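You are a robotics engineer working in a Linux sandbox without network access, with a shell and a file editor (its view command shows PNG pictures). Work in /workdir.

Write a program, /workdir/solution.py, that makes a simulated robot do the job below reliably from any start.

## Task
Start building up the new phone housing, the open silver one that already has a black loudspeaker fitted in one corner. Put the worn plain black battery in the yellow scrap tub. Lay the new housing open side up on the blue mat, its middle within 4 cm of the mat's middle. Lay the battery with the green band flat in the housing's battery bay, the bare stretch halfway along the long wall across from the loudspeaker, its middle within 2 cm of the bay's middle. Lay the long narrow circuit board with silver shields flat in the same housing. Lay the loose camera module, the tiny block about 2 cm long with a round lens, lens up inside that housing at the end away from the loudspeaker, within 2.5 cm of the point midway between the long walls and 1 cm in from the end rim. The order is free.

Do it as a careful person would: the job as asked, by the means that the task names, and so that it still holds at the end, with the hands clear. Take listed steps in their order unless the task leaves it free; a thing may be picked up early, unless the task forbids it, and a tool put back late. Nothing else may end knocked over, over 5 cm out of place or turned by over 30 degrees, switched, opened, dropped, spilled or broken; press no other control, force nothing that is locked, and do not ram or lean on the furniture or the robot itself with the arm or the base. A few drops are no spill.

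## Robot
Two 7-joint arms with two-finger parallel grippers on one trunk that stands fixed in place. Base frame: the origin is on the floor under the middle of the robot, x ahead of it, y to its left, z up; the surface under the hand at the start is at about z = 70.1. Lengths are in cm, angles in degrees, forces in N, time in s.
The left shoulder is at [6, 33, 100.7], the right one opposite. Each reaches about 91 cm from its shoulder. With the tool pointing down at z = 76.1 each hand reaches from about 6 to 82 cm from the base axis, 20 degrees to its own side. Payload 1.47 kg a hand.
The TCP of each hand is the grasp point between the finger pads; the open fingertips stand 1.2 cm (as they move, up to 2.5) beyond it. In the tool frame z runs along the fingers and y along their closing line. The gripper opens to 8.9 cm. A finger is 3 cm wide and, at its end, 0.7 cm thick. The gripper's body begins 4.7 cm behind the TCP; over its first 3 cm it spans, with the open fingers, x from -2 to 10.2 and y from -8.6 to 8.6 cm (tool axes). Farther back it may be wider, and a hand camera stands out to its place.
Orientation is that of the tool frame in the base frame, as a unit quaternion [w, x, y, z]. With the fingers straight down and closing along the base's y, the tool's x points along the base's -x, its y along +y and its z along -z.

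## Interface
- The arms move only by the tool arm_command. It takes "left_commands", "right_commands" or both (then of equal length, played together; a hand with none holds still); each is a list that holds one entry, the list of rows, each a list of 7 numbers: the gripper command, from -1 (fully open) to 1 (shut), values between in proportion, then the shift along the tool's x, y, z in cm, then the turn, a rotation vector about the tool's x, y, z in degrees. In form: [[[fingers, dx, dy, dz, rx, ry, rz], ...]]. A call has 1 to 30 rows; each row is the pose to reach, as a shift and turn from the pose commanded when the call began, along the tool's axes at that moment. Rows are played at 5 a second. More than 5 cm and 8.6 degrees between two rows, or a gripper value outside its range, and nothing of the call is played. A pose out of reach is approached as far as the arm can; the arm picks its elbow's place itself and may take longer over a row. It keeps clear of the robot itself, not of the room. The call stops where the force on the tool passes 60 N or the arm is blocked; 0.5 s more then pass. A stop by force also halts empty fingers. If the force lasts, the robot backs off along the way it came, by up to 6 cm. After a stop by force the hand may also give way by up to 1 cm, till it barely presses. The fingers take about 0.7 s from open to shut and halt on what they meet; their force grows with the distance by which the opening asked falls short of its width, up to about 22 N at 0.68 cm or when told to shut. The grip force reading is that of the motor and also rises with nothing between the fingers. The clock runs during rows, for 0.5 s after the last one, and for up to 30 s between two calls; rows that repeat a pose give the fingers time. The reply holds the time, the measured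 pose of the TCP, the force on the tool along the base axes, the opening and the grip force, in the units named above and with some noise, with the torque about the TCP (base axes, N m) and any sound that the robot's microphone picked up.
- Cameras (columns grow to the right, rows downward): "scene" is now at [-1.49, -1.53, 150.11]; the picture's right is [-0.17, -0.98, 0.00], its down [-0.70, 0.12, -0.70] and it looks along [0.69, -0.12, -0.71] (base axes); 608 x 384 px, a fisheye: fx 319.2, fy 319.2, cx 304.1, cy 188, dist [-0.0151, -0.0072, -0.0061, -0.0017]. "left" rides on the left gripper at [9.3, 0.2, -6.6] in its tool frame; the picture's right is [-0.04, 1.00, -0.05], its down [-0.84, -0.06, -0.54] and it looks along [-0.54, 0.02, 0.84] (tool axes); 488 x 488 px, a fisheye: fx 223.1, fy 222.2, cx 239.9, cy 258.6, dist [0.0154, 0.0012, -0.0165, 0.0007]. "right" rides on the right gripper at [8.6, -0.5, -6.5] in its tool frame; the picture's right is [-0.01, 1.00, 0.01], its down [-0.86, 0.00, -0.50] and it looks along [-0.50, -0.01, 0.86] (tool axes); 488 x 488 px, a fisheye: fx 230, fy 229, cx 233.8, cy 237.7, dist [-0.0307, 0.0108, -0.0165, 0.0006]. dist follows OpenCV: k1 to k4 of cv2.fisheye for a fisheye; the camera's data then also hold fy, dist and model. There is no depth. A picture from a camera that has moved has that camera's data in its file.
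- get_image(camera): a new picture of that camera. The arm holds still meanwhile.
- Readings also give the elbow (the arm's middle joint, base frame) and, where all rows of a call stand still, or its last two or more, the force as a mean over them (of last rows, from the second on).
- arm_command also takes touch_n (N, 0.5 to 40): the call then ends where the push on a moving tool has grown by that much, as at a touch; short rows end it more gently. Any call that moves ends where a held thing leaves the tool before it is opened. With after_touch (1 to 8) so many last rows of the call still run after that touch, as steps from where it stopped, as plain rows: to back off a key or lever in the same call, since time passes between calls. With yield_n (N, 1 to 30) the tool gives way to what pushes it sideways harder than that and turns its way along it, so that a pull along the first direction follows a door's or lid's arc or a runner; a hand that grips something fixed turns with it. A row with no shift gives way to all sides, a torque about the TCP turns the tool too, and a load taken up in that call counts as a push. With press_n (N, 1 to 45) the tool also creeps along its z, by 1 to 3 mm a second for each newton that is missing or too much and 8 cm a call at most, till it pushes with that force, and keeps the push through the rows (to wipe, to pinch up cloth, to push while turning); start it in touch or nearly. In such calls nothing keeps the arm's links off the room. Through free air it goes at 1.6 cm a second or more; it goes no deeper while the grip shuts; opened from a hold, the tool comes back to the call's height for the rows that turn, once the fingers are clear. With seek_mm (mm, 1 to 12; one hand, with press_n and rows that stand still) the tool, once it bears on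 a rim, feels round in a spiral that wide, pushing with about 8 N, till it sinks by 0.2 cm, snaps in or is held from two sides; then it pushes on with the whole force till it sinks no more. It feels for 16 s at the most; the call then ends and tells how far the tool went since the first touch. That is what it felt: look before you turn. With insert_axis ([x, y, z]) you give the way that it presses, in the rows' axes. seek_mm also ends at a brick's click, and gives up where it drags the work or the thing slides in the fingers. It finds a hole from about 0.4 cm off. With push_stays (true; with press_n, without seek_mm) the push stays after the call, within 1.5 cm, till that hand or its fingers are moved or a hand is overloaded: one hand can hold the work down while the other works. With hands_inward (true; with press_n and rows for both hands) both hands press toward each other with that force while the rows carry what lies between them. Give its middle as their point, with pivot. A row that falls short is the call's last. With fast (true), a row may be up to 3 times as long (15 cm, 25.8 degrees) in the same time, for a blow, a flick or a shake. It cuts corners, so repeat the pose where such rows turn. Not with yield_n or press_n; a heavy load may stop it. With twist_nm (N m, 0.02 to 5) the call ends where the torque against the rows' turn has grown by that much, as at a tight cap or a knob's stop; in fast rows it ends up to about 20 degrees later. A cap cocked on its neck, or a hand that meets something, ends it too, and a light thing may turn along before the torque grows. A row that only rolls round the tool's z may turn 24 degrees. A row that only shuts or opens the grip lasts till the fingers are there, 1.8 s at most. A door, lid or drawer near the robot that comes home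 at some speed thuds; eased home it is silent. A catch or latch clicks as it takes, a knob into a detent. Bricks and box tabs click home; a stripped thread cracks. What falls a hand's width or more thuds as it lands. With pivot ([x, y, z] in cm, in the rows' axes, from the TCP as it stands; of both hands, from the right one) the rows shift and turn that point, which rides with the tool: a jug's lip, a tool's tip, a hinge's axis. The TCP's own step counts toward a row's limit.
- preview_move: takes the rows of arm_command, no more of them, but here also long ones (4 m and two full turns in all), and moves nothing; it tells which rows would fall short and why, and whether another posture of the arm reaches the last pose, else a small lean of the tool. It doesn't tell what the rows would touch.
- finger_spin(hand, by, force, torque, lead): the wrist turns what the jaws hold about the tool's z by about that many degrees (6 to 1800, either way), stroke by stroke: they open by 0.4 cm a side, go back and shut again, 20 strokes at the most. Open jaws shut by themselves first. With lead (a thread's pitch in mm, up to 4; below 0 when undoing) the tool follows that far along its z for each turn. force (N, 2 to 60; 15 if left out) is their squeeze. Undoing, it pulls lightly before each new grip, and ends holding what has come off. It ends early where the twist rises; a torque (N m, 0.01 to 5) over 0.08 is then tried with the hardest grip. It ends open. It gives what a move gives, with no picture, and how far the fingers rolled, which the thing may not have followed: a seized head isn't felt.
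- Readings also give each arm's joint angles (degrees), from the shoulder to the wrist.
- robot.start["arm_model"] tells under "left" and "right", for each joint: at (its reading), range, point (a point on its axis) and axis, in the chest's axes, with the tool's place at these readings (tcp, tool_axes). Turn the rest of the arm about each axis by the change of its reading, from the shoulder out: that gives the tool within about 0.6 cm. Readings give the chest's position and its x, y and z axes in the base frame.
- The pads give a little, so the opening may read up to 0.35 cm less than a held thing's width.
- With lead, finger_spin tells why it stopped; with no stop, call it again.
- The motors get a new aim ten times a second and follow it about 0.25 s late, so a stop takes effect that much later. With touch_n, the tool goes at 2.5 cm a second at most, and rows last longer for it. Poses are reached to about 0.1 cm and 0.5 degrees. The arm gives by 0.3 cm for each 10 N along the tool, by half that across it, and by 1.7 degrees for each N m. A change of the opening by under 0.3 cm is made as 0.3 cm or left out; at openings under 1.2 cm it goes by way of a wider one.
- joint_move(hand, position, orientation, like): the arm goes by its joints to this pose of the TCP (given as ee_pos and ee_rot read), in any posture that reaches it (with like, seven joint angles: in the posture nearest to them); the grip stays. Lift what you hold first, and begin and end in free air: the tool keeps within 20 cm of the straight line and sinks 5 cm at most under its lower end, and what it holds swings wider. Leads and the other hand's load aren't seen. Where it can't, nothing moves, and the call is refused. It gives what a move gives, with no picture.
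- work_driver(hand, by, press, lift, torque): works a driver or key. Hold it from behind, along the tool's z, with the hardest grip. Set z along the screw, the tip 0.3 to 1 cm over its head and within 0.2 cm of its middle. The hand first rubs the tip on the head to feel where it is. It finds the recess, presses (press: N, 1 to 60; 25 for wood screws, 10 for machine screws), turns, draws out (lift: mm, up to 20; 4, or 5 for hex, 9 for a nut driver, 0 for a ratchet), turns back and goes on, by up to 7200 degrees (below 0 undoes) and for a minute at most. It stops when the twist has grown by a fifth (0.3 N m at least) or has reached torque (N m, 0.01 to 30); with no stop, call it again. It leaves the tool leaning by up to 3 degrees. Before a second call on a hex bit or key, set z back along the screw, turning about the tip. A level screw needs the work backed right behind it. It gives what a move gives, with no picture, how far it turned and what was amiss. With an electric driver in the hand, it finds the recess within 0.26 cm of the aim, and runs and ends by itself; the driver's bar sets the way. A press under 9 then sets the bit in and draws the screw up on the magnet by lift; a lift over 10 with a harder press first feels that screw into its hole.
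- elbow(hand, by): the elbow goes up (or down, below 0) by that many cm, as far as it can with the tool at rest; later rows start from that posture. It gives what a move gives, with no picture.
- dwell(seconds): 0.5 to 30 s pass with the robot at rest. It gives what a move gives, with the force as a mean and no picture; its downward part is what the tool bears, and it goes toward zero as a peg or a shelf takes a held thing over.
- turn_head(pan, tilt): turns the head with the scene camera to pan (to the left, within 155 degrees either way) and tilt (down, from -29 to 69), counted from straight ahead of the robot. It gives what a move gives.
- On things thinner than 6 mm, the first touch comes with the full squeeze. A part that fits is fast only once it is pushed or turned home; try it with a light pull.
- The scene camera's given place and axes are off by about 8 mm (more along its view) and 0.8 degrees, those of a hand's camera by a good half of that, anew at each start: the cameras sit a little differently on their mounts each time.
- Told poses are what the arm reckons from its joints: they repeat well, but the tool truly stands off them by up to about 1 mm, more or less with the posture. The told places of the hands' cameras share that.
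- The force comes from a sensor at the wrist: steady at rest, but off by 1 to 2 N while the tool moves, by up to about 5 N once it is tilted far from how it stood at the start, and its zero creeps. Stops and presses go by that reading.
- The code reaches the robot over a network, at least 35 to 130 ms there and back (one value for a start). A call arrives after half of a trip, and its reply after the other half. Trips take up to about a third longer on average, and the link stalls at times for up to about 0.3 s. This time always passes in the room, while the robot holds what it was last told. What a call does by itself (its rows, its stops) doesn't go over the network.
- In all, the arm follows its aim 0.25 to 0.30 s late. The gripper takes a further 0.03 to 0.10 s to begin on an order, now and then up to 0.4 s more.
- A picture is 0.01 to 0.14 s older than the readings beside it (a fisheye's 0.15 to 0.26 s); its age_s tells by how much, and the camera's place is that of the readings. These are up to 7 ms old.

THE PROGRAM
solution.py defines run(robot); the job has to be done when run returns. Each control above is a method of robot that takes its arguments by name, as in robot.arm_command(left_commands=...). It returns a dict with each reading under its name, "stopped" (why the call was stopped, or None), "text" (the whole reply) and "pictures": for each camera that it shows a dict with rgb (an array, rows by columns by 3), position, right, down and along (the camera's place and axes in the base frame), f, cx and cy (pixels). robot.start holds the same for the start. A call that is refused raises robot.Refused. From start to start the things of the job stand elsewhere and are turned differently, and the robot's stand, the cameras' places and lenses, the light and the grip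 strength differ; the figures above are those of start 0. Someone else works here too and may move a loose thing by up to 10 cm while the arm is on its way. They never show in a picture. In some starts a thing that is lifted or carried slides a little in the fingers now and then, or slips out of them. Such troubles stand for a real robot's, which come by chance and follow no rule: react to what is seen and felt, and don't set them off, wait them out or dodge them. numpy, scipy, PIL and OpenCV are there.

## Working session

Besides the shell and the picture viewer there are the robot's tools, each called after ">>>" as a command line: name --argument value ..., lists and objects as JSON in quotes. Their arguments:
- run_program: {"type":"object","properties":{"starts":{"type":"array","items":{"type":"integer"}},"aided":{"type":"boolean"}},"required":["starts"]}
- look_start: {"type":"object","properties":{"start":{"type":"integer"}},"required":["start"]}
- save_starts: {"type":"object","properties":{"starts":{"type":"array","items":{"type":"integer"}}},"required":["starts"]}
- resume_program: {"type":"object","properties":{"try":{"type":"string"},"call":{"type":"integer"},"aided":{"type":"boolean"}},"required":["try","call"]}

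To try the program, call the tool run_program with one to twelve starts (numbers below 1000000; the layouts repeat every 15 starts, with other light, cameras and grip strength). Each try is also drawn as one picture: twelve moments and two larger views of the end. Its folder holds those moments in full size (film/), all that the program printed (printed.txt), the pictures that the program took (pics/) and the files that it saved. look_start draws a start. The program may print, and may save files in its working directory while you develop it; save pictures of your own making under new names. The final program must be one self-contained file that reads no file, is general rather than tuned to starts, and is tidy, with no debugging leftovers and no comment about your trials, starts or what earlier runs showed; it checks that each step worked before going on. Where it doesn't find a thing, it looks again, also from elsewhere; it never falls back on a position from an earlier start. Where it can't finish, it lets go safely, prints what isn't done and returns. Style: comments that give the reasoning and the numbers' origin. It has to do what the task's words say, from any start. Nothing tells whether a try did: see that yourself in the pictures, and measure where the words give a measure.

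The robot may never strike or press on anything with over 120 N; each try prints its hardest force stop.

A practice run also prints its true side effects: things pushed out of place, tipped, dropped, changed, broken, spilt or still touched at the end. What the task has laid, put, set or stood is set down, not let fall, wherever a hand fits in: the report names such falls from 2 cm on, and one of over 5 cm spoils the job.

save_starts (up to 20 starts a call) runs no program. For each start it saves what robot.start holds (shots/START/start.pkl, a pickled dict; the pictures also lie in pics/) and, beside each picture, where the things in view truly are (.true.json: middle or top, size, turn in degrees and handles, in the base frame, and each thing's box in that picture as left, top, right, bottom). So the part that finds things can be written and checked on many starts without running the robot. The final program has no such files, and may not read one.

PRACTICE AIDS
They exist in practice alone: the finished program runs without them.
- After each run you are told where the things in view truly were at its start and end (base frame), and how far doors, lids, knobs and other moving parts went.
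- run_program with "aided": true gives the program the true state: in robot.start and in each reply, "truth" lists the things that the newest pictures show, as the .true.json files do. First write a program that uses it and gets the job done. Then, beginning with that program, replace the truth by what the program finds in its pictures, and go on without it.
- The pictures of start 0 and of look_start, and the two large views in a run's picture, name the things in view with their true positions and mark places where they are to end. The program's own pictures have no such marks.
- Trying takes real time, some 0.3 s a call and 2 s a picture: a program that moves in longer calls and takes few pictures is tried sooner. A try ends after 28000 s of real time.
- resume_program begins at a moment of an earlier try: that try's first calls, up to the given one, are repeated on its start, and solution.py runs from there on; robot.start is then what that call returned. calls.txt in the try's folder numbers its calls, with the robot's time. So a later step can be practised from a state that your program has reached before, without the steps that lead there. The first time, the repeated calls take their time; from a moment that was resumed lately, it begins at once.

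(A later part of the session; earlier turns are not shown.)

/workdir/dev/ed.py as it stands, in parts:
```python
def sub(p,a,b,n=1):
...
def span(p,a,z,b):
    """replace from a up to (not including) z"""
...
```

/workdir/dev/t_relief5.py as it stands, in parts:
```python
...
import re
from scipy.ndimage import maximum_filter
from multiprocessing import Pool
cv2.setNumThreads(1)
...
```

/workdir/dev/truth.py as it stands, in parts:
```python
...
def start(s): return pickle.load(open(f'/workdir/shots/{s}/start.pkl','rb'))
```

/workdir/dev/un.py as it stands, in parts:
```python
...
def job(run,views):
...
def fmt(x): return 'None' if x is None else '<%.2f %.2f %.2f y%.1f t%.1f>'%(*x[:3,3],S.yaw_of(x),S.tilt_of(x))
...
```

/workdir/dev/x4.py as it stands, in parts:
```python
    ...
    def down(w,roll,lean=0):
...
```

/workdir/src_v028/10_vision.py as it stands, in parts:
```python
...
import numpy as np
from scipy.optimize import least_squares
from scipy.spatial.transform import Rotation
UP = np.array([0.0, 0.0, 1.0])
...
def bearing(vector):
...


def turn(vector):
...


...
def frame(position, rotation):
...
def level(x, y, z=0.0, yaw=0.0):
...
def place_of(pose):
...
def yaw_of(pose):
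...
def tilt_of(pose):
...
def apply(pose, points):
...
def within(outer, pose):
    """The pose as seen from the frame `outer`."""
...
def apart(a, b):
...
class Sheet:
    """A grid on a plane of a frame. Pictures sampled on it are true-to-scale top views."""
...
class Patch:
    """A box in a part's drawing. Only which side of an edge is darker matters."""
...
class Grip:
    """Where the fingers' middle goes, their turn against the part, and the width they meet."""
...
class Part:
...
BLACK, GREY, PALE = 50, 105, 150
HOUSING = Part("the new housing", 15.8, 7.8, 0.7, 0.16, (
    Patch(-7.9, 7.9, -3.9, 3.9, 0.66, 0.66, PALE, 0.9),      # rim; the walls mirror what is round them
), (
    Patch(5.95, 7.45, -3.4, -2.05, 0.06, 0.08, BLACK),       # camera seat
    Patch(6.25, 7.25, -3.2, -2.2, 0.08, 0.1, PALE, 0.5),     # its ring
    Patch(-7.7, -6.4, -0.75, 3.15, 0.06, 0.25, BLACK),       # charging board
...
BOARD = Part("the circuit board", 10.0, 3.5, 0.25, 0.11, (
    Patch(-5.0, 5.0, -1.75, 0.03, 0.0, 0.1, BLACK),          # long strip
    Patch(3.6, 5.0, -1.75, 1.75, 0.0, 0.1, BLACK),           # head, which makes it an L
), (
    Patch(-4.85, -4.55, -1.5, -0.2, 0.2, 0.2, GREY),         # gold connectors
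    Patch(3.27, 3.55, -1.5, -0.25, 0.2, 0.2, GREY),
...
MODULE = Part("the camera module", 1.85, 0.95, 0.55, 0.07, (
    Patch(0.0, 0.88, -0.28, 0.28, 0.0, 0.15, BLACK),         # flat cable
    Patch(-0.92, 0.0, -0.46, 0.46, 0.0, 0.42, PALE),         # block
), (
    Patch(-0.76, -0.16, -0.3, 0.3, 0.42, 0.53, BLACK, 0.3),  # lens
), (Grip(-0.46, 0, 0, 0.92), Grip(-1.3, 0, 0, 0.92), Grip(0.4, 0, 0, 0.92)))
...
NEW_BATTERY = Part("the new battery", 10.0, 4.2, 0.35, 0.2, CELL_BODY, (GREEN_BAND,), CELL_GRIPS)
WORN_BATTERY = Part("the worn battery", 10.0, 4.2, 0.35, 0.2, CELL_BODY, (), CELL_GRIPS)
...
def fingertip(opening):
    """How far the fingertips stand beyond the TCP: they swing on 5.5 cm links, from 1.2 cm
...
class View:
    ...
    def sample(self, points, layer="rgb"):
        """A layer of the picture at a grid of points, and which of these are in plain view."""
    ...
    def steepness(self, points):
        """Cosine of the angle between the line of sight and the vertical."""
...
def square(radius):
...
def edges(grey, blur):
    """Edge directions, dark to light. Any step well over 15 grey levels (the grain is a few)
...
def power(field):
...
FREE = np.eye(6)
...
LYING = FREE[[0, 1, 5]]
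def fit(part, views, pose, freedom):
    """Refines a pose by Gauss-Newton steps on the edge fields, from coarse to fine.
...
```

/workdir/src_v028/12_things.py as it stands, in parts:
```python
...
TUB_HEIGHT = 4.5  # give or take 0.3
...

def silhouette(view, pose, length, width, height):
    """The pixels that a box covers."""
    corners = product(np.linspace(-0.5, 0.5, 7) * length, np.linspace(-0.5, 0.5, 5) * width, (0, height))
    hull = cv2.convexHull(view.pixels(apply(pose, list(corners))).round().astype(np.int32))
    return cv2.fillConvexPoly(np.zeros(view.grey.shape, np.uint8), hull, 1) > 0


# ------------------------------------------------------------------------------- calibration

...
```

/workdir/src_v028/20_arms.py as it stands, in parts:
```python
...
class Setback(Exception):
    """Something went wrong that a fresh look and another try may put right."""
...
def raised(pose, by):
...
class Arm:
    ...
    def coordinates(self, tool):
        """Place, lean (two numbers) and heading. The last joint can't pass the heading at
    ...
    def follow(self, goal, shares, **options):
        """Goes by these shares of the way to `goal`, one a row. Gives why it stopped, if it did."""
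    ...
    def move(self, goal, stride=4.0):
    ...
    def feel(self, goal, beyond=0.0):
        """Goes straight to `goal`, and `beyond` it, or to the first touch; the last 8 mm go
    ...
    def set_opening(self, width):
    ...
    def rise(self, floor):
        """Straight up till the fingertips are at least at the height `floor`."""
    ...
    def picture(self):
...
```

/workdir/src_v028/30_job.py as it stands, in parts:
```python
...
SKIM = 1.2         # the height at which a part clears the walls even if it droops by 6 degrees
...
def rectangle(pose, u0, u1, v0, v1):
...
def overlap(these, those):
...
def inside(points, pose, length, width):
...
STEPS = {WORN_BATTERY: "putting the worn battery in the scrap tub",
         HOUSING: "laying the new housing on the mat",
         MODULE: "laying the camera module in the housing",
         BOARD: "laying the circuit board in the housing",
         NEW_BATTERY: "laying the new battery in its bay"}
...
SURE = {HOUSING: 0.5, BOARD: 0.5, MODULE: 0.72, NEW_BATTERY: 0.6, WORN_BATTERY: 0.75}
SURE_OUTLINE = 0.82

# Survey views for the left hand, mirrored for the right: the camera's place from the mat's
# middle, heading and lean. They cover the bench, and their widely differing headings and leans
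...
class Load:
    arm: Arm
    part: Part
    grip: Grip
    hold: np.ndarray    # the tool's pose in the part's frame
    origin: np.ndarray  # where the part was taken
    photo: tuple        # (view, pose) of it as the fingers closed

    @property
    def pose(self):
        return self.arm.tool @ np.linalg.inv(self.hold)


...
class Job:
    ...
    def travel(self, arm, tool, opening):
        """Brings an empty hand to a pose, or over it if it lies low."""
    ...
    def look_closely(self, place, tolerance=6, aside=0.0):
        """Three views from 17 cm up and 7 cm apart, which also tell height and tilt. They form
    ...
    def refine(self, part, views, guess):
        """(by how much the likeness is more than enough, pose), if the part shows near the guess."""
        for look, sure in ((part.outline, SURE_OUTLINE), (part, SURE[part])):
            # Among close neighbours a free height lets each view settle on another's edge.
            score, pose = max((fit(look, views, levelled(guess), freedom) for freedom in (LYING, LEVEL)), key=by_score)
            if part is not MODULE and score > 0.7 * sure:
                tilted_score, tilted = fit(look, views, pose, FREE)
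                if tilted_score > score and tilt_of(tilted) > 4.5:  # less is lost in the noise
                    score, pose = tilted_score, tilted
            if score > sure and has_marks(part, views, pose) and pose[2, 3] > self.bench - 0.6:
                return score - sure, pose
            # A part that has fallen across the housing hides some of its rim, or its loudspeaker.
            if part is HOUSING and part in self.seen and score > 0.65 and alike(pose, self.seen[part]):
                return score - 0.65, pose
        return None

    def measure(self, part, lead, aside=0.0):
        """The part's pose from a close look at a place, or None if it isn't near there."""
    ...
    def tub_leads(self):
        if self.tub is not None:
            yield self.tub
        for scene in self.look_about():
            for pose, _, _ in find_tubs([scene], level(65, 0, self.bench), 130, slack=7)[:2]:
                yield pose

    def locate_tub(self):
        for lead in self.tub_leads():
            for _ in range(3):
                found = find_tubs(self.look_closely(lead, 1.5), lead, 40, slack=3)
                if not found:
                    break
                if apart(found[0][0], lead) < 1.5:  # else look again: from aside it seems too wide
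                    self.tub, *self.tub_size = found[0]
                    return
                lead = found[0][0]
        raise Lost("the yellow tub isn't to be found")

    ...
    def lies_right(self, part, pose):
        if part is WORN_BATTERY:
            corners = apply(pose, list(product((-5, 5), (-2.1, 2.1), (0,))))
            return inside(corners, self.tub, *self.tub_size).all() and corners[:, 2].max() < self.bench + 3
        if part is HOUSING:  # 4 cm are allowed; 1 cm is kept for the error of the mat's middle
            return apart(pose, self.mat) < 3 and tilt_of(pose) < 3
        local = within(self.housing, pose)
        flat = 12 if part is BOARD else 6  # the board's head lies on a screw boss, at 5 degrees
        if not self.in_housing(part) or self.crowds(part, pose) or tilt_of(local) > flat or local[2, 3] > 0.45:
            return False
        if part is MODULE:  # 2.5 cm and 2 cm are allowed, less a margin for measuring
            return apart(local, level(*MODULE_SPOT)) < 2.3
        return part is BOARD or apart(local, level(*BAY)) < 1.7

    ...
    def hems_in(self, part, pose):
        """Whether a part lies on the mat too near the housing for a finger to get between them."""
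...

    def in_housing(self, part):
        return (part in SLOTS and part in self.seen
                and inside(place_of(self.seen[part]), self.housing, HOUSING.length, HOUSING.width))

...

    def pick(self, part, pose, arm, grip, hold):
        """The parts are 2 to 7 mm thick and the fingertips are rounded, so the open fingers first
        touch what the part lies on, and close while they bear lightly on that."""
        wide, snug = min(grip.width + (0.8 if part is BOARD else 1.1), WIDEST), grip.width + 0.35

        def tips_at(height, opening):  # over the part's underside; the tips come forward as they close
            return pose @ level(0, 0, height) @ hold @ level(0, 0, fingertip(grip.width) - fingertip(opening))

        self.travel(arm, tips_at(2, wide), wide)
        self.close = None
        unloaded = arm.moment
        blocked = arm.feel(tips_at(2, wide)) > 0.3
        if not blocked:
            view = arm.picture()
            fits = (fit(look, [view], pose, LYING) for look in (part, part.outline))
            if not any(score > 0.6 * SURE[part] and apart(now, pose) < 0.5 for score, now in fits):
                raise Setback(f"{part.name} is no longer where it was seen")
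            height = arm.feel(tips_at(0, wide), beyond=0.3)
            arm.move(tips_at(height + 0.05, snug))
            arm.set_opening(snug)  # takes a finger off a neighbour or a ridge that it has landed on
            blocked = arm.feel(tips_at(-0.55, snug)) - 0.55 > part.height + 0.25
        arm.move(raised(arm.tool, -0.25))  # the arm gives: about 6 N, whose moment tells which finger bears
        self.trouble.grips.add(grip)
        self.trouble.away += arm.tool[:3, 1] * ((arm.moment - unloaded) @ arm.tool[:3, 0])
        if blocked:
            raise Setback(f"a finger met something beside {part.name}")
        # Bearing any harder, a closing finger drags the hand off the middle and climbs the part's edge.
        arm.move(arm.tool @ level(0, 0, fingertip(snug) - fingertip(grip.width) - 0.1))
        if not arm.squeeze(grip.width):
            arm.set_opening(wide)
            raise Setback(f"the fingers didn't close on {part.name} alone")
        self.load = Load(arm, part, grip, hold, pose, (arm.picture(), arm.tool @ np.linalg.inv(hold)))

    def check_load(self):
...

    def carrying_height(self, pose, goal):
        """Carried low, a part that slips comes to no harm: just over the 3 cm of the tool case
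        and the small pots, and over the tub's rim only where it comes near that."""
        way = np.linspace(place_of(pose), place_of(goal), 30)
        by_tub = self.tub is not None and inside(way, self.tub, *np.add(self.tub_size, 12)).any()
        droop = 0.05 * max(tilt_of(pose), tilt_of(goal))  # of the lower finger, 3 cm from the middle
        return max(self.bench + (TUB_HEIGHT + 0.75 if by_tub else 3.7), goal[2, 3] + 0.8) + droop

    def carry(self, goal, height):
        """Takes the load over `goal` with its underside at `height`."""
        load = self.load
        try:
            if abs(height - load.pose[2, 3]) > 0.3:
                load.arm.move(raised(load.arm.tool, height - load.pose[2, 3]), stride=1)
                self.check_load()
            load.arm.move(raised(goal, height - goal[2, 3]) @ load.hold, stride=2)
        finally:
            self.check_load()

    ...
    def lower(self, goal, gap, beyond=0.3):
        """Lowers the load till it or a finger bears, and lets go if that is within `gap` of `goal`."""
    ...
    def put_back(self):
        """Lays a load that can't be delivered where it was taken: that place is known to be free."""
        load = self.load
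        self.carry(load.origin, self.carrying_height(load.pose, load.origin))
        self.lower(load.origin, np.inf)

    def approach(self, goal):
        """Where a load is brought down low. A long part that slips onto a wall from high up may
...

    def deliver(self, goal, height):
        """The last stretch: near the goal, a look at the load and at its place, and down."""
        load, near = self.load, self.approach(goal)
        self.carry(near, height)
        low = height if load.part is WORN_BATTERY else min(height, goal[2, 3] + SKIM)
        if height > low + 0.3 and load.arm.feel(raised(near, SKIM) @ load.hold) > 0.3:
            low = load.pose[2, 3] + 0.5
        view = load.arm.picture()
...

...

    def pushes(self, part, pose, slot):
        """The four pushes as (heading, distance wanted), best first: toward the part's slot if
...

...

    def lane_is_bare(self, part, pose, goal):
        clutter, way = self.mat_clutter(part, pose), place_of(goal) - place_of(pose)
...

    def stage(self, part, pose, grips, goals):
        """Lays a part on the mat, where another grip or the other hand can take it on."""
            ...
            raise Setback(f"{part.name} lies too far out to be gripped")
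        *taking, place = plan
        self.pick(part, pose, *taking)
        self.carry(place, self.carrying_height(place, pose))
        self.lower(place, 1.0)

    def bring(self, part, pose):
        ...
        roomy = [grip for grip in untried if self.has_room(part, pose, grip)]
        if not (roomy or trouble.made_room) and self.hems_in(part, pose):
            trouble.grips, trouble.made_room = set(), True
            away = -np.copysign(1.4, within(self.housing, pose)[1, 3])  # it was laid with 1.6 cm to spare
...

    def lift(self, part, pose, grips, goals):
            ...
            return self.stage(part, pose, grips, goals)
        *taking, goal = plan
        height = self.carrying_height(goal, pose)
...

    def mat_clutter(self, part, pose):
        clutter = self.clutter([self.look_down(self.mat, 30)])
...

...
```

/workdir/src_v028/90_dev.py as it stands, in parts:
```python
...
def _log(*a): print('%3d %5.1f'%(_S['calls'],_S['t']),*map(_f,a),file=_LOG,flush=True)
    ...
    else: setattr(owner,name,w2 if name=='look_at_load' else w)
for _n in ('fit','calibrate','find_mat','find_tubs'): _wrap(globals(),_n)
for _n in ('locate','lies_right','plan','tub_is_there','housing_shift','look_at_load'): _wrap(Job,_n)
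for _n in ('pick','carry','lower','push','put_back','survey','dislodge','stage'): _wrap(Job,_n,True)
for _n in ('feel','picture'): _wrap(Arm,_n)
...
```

```bash
cd /workdir/dev; cat ed.py; cat > e29.py <<'E'
from ed import *
sub(V,"from scipy.optimize import","from scipy.ndimage import maximum_filter\nfrom scipy.optimize import")
sub(T,'''def silhouette(view''','''def follow_tub(views, pose, length, width):
    """The pose of a tub of known size, even with a battery on its rim, if it is still near there."""
    shape = Patch(-length / 2, length / 2, -width / 2, width / 2, 0, TUB_HEIGHT, BLACK, 1.0)
    tub = Part("the tub", length, width, 2 * TUB_HEIGHT, 0.35, (shape,), (), ())  # compared at half height: its rim
    score, pose = fit(tub.outline, views, pose, LYING)
    return pose if score > 0.5 else None


def silhouette(view''')
sub(T,'''# ------------------------------------------------------------------------------- calibration''','''def tall_points(views, centre, length, width):
    """Points of the bench where something stands over 1.5 cm tall. An edge lies at the height
    at which the views agree best about it; glare and shadows agree at none."""
    sheet, blur, agreement = Sheet(length, width, 0.15), 1.3, []
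    points = apply(centre, sheet.points)
    for height in np.arange(0, 5.3, 0.4):
        field, energy, total = 0, 0, 1  # as if one more view showed nothing: a few agree by chance
        for view in views:
            grey, clear = view.sample(points + height * UP, "grey")
            seen, weight = edges(grey, blur), cv2.erode(clear, square(2 * blur)) * view.steepness(points)
            field, energy, total = field + seen * weight[..., None], energy + power(seen) * weight, total + weight
        shared, whole = (cv2.GaussianBlur(sums / total, (0, 0), 3.3) for sums in (power(field) / total, energy))
        agreement.append(shared / (whole + 0.08))
    agreement = np.array(agreement)
    flat, tall = maximum_filter(agreement[:3].max(axis=0), 3), agreement[4:-1].max(axis=0)
    return points[(tall == maximum_filter(agreement.max(axis=0), 7)) & (tall > np.maximum(flat + 0.2, 0.3))]


# ------------------------------------------------------------------------------- calibration''')

sub(J,'''    origin: np.ndarray  # where the part was taken
''','''    origin: np.ndarray  # where the part was taken
    height: float       # at which its underside is carried
''')
# slanted restarts
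sub(J,'''            if part is not MODULE and score > 0.7 * sure:
                tilted_score, tilted = fit(look, views, pose, FREE)
''','''            if part is not MODULE and score > 0.5 * sure:
                slants = SLANTS if part in self.seen and score < sure + 0.1 else SLANTS[:1]
                starts = (pose @ frame(np.zeros(3), turn(slant)) for slant in slants)
                tilted_score, tilted = max((fit(look, views, start, FREE) for start in starts), key=by_score)
''')
sub(J,'''SURE_OUTLINE = 0.82
''','''SURE_OUTLINE = 0.82
SLANTS = ([0, 0, 0], [25, 0, 0], [-25, 0, 0], [0, 18, 0], [0, -18, 0])  # a fallen part may lean on something
''')
sub(J,'''        for lead in self.tub_leads():
            for _ in range(3):
''','''        if self.tub is not None:
            pose = follow_tub(self.look_closely(self.tub, 1.5), self.tub, *self.tub_size)
            if pose is not None:
                self.tub = pose
                return
        for lead in self.tub_leads():
            for _ in range(3):
''')
sub(J,"corners[:, 2].max() < self.bench + 3","pose[2, 3] < self.bench + 2.6")
sub(J,'''    def in_housing(self, part):''','''    def room_lacking(self, part, pose):
        """How far the tub has to slide along its own axes to let the knuckles down beside a part."""
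        grip, half = part.grips[0], np.divide(self.tub_size, 2)
        middle, spread = within(self.tub, pose @ level(grip.u, grip.v)), grip.width / 2 + 2.4
        across = np.argmax(np.abs(middle[:2, 3]) - half)
        side = np.sign(middle[across, 3])
        hand = rectangle(middle, -2, 2, -spread, spread)
        if (side * middle[across, 3] < half[across] or middle[2, 3] > 3.5  # in the tub, or on its rim
                or not overlap([hand], [rectangle(np.eye(4), -half[0], half[0], -half[1], half[1])])):
            return np.zeros(3)
        return -side * np.eye(3)[across] * (half[across] - (side * hand[:, across]).min() + 0.3)

    def in_housing(self, part):''')
sub(J,"    def pick(self, part, pose, arm, grip, hold):","    def pick(self, part, pose, arm, grip, hold, goal):")
sub(J,'''        self.travel(arm, tips_at(2, wide), wide)
        self.close = None
''','''        carrying_height = self.carrying_height(part, pose, goal)
        self.travel(arm, tips_at(2, wide), wide)
        self.close = None
''')
sub(J,'''            blocked = arm.feel(tips_at(-0.55, snug)) - 0.55 > part.height + 0.25
''','''            height = arm.feel(tips_at(-0.6, snug)) - 0.6
            blocked = height > part.height + 0.25
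            if height < -0.55:  # nothing to bear on: the part lies across an edge
                arm.move(tips_at(-0.1, snug))
''')
sub(J,"Load(arm, part, grip, hold, pose, (arm.picture(), arm.tool @ np.linalg.inv(hold)))","Load(arm, part, grip, hold, pose, carrying_height, (arm.picture(), arm.tool @ np.linalg.inv(hold)))")
span(J,"    def carrying_height(self","    def carry(self",'''    def carrying_height(self, part, pose, goal):
        """Carried low, a part that slips neither turns over nor comes to harm. 2 cm clear the tools
        and trays on the bench, 3.7 cm the tool case and the small pots."""
        ends, way = max(pose[2, 3], goal[2, 3]), np.linspace(place_of(pose), place_of(goal), 30)
        droop = 0.09 * tilt_of(pose) + 0.05 * tilt_of(goal)  # of an end 5 cm out, and of a finger 3 cm out
        if self.tub is not None and inside(way, self.tub, *np.add(self.tub_size, 12)).any():
            return self.bench + TUB_HEIGHT + 0.75 + droop
        if apart(pose, goal) < 5:  # a longer fall would jolt what lies in the housing
            return ends + (0.7 if part is HOUSING else SKIM) + droop
        sweep = max(part.length / 2, 2) + 1
        lane = level(*way.mean(axis=0)[:2], self.bench, bearing(way[-1] - way[0]))
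        tall = tall_points(self.overview + self.look_closely(pose), lane, apart(pose, goal) + 3 * sweep, 3 * sweep)
        in_way = np.linalg.norm(tall[:, None, :2] - way[:, :2], axis=2) < sweep
        return max(self.bench + (3.7 if in_way.any() else 2), ends + 0.8) + droop

''')
sub(J,"self.carry(load.origin, self.carrying_height(load.pose, load.origin))","self.carry(load.origin, load.height)")
sub(J,'''    def deliver(self, goal, height):
        """The last stretch: near the goal, a look at the load and at its place, and down."""
        load, near = self.load, self.approach(goal)
''','''    def deliver(self, goal):
        """Near the goal, a look at the load and at its place, and down."""
        load, height, near = self.load, self.load.height, self.approach(goal)
        if load.part is HOUSING:  # it leaves the tool case end first: wherever it may fall, its sides stay free
            self.carry(level(*place_of(load.pose), yaw_of(goal)), height)
''')
span(J,"    def lane_is_bare(self","    def stage(self","")
sub(J,'''        *taking, place = plan
        self.pick(part, pose, *taking)
        self.carry(place, self.carrying_height(place, pose))
        self.lower(place, 1.0)
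''','''        self.pick(part, pose, *plan)
        self.carry(plan[-1], self.load.height)
        self.lower(plan[-1], 1.0)
''')
span(J,"        *taking, goal = plan","    def mat_clutter(self",'''        self.pick(part, pose, *plan)
        return self.deliver(plan[-1])

''')
sub(J,'''    def pushes(self, part, pose, slot):''','''    def shove_tub(self, shift):
        """Slides the tub along one of its axes, with shut fingers against the middle of its wall."""
        distance = np.linalg.norm(shift)
        wall = self.tub @ level(*-shift[:2] / distance * self.tub_size / 2, 1.2, bearing(shift))
        plan = self.plan(wall @ level(-4, 0), [wall @ level(1, 0)], [Grip(0, 0, yaw, 0) for yaw in (90, 0)])
        if plan is None:
            raise Setback("the tub is out of reach")
        arm, _, hold, _ = plan
        front = apply(hold, list(product((-1.5, 1.5), (-1.1, 1.1), (-1, fingertip(0)))))[:, 0].max()
        self.travel(arm, wall @ level(-front - 1.2, 0) @ hold, 0)
        self.close = None
        height = arm.feel(wall @ level(-front - 1.2, 0) @ hold) + 0.2
        arm.move(wall @ level(-front - 1.2, 0, height) @ hold)
        short = arm.feel(wall @ level(distance - front, 0, height) @ hold)
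        self.tub = self.tub @ level(*shift * max(1 - short / distance, 0))
        arm.rise(self.clear_height)

    def pushes(self, part, pose, slot):''')
sub(J,'''        if not (roomy or trouble.made_room) and self.hems_in(part, pose):
''','''        if not trouble.made_room and self.tub is not None and self.room_lacking(part, pose).any():
            trouble.made_room = True
            self.shove_tub(self.room_lacking(part, pose))
        elif not (roomy or trouble.made_room) and self.hems_in(part, pose):
''')
E
python3 e29.py
sed -i "s/'put_back','survey','dislodge','stage')/'put_back','survey','shove_tub','stage')/; s/'housing_shift','look_at_load'): _wrap/'housing_shift','look_at_load','carrying_height'): _wrap/; s/'find_mat','find_tubs')/'find_mat','find_tubs','follow_tub')/" ../src/90_dev.py
cat > x10.py <<'E'
# deliberate drops on the move: worn battery round the tub's rim, housing round the case's edge
_carry=Job.carry; _left={}
_DROPS={HOUSING:1,MODULE:0,BOARD:0,NEW_BATTERY:0,WORN_BATTERY:2}
def _c(self,goal,height):
    load=self.load; d=apart(load.pose,goal)
    if 'rng' not in _left: _left['rng']=np.random.default_rng(int(self.robot.start['pictures']['scene']['rgb'].sum())%100000+globals().get('_SEED',0))
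    if d>5 and _DROPS[load.part]:
        U=_left['rng'].uniform
        if load.part is WORN_BATTERY:
            w=within(self.tub,load.pose)[:2,3]; w=np.abs(w)/np.linalg.norm(w); k=np.argmin(np.divide(self.tub_size,2)/np.maximum(w,1e-3))
            r=(self.tub_size[k]/2+(U(-1.2,3.2) if k else U(-2.5,5)))/w[k]
        else: r=U(2.5,11.5) if load.part is HOUSING else U(0,d-1)
        r=min(r+0.4,d-0.5)
        try:
            load.arm.move(raised(load.arm.tool,height-load.pose[2,3]),stride=1); self.check_load()
            end=raised(goal,height-goal[2,3])@load.hold
            n=int(max(d/2,np.abs(load.arm.coordinates(end)-load.arm.coordinates(load.arm.tool))[3:].sum()/7))+1
            load.arm.follow(end,np.arange(1,n+1)/n*(1-r/d))
        finally: self.check_load()
        _DROPS[load.part]-=1; _log('PRINT test drop',load.part,r)
        load.arm.asked=min(load.grip.width+0.6,8.9); load.arm.follow(end,np.minimum(np.array([0.3,0.8])/r,1))
        load.arm.asked=load.grip.width-0.8; load.arm.follow(end,np.minimum(np.array([0.5,1])/max(r-0.8,.1),1)); load.arm.set_opening(load.grip.width-0.8); load.arm.held=load.grip.width; self.check_load()
    return _carry(self,goal,height)
Job.carry=_c
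if globals().get('_SHORT',1):
    for _p in (MODULE,BOARD,NEW_BATTERY): del STEPS[_p]
    MOST_TRIES=8
    _leads=Job.leads; Job.leads=lambda s,p: islice(_leads(s,p),4)
E
./build.sh dev dev/x10.py; cat > t22.py <<'E'
from un import *
r='028_start208'; vs=[U(r,n) for n in (209,212,215)]; j=job(r,vs); j.mat[2,3]=70.25; j.bench=70
for lead in (S.level(47,13,70.25,-20),S.level(47,11,70.25,-35)):
    j.seen[S.HOUSING]=lead; t=time.time(); print(fmt(j.measure(S.HOUSING,lead)),time.time()-t)
E
python3 t22.py
```

```text
def sub(p,a,b,n=1):
    p='/workdir/src/'+p; s=open(p).read()
    assert s.count(a)>=1,(p,a); assert n==0 or s.count(a)==n,(p,a,s.count(a))
    open(p,'w').write(s.replace(a,b))
def span(p,a,z,b):
    """replace from a up to (not including) z"""
    p='/workdir/src/'+p; s=open(p).read(); assert s.count(a)==1,(a,s.count(a)); i=s.index(a); j=s.index(z,i+1) if z else len(s)
    open(p,'w').write(s[:i]+b+s[j:])
V,T,A,J='10_vision.py','12_things.py','20_arms.py','30_job.py'
1758 solution.py
<45.80 14.69 71.94 y-13.7 t19.6> 5.474599599838257
<45.74 14.73 71.94 y-13.5 t18.7> 8.732688665390015
```

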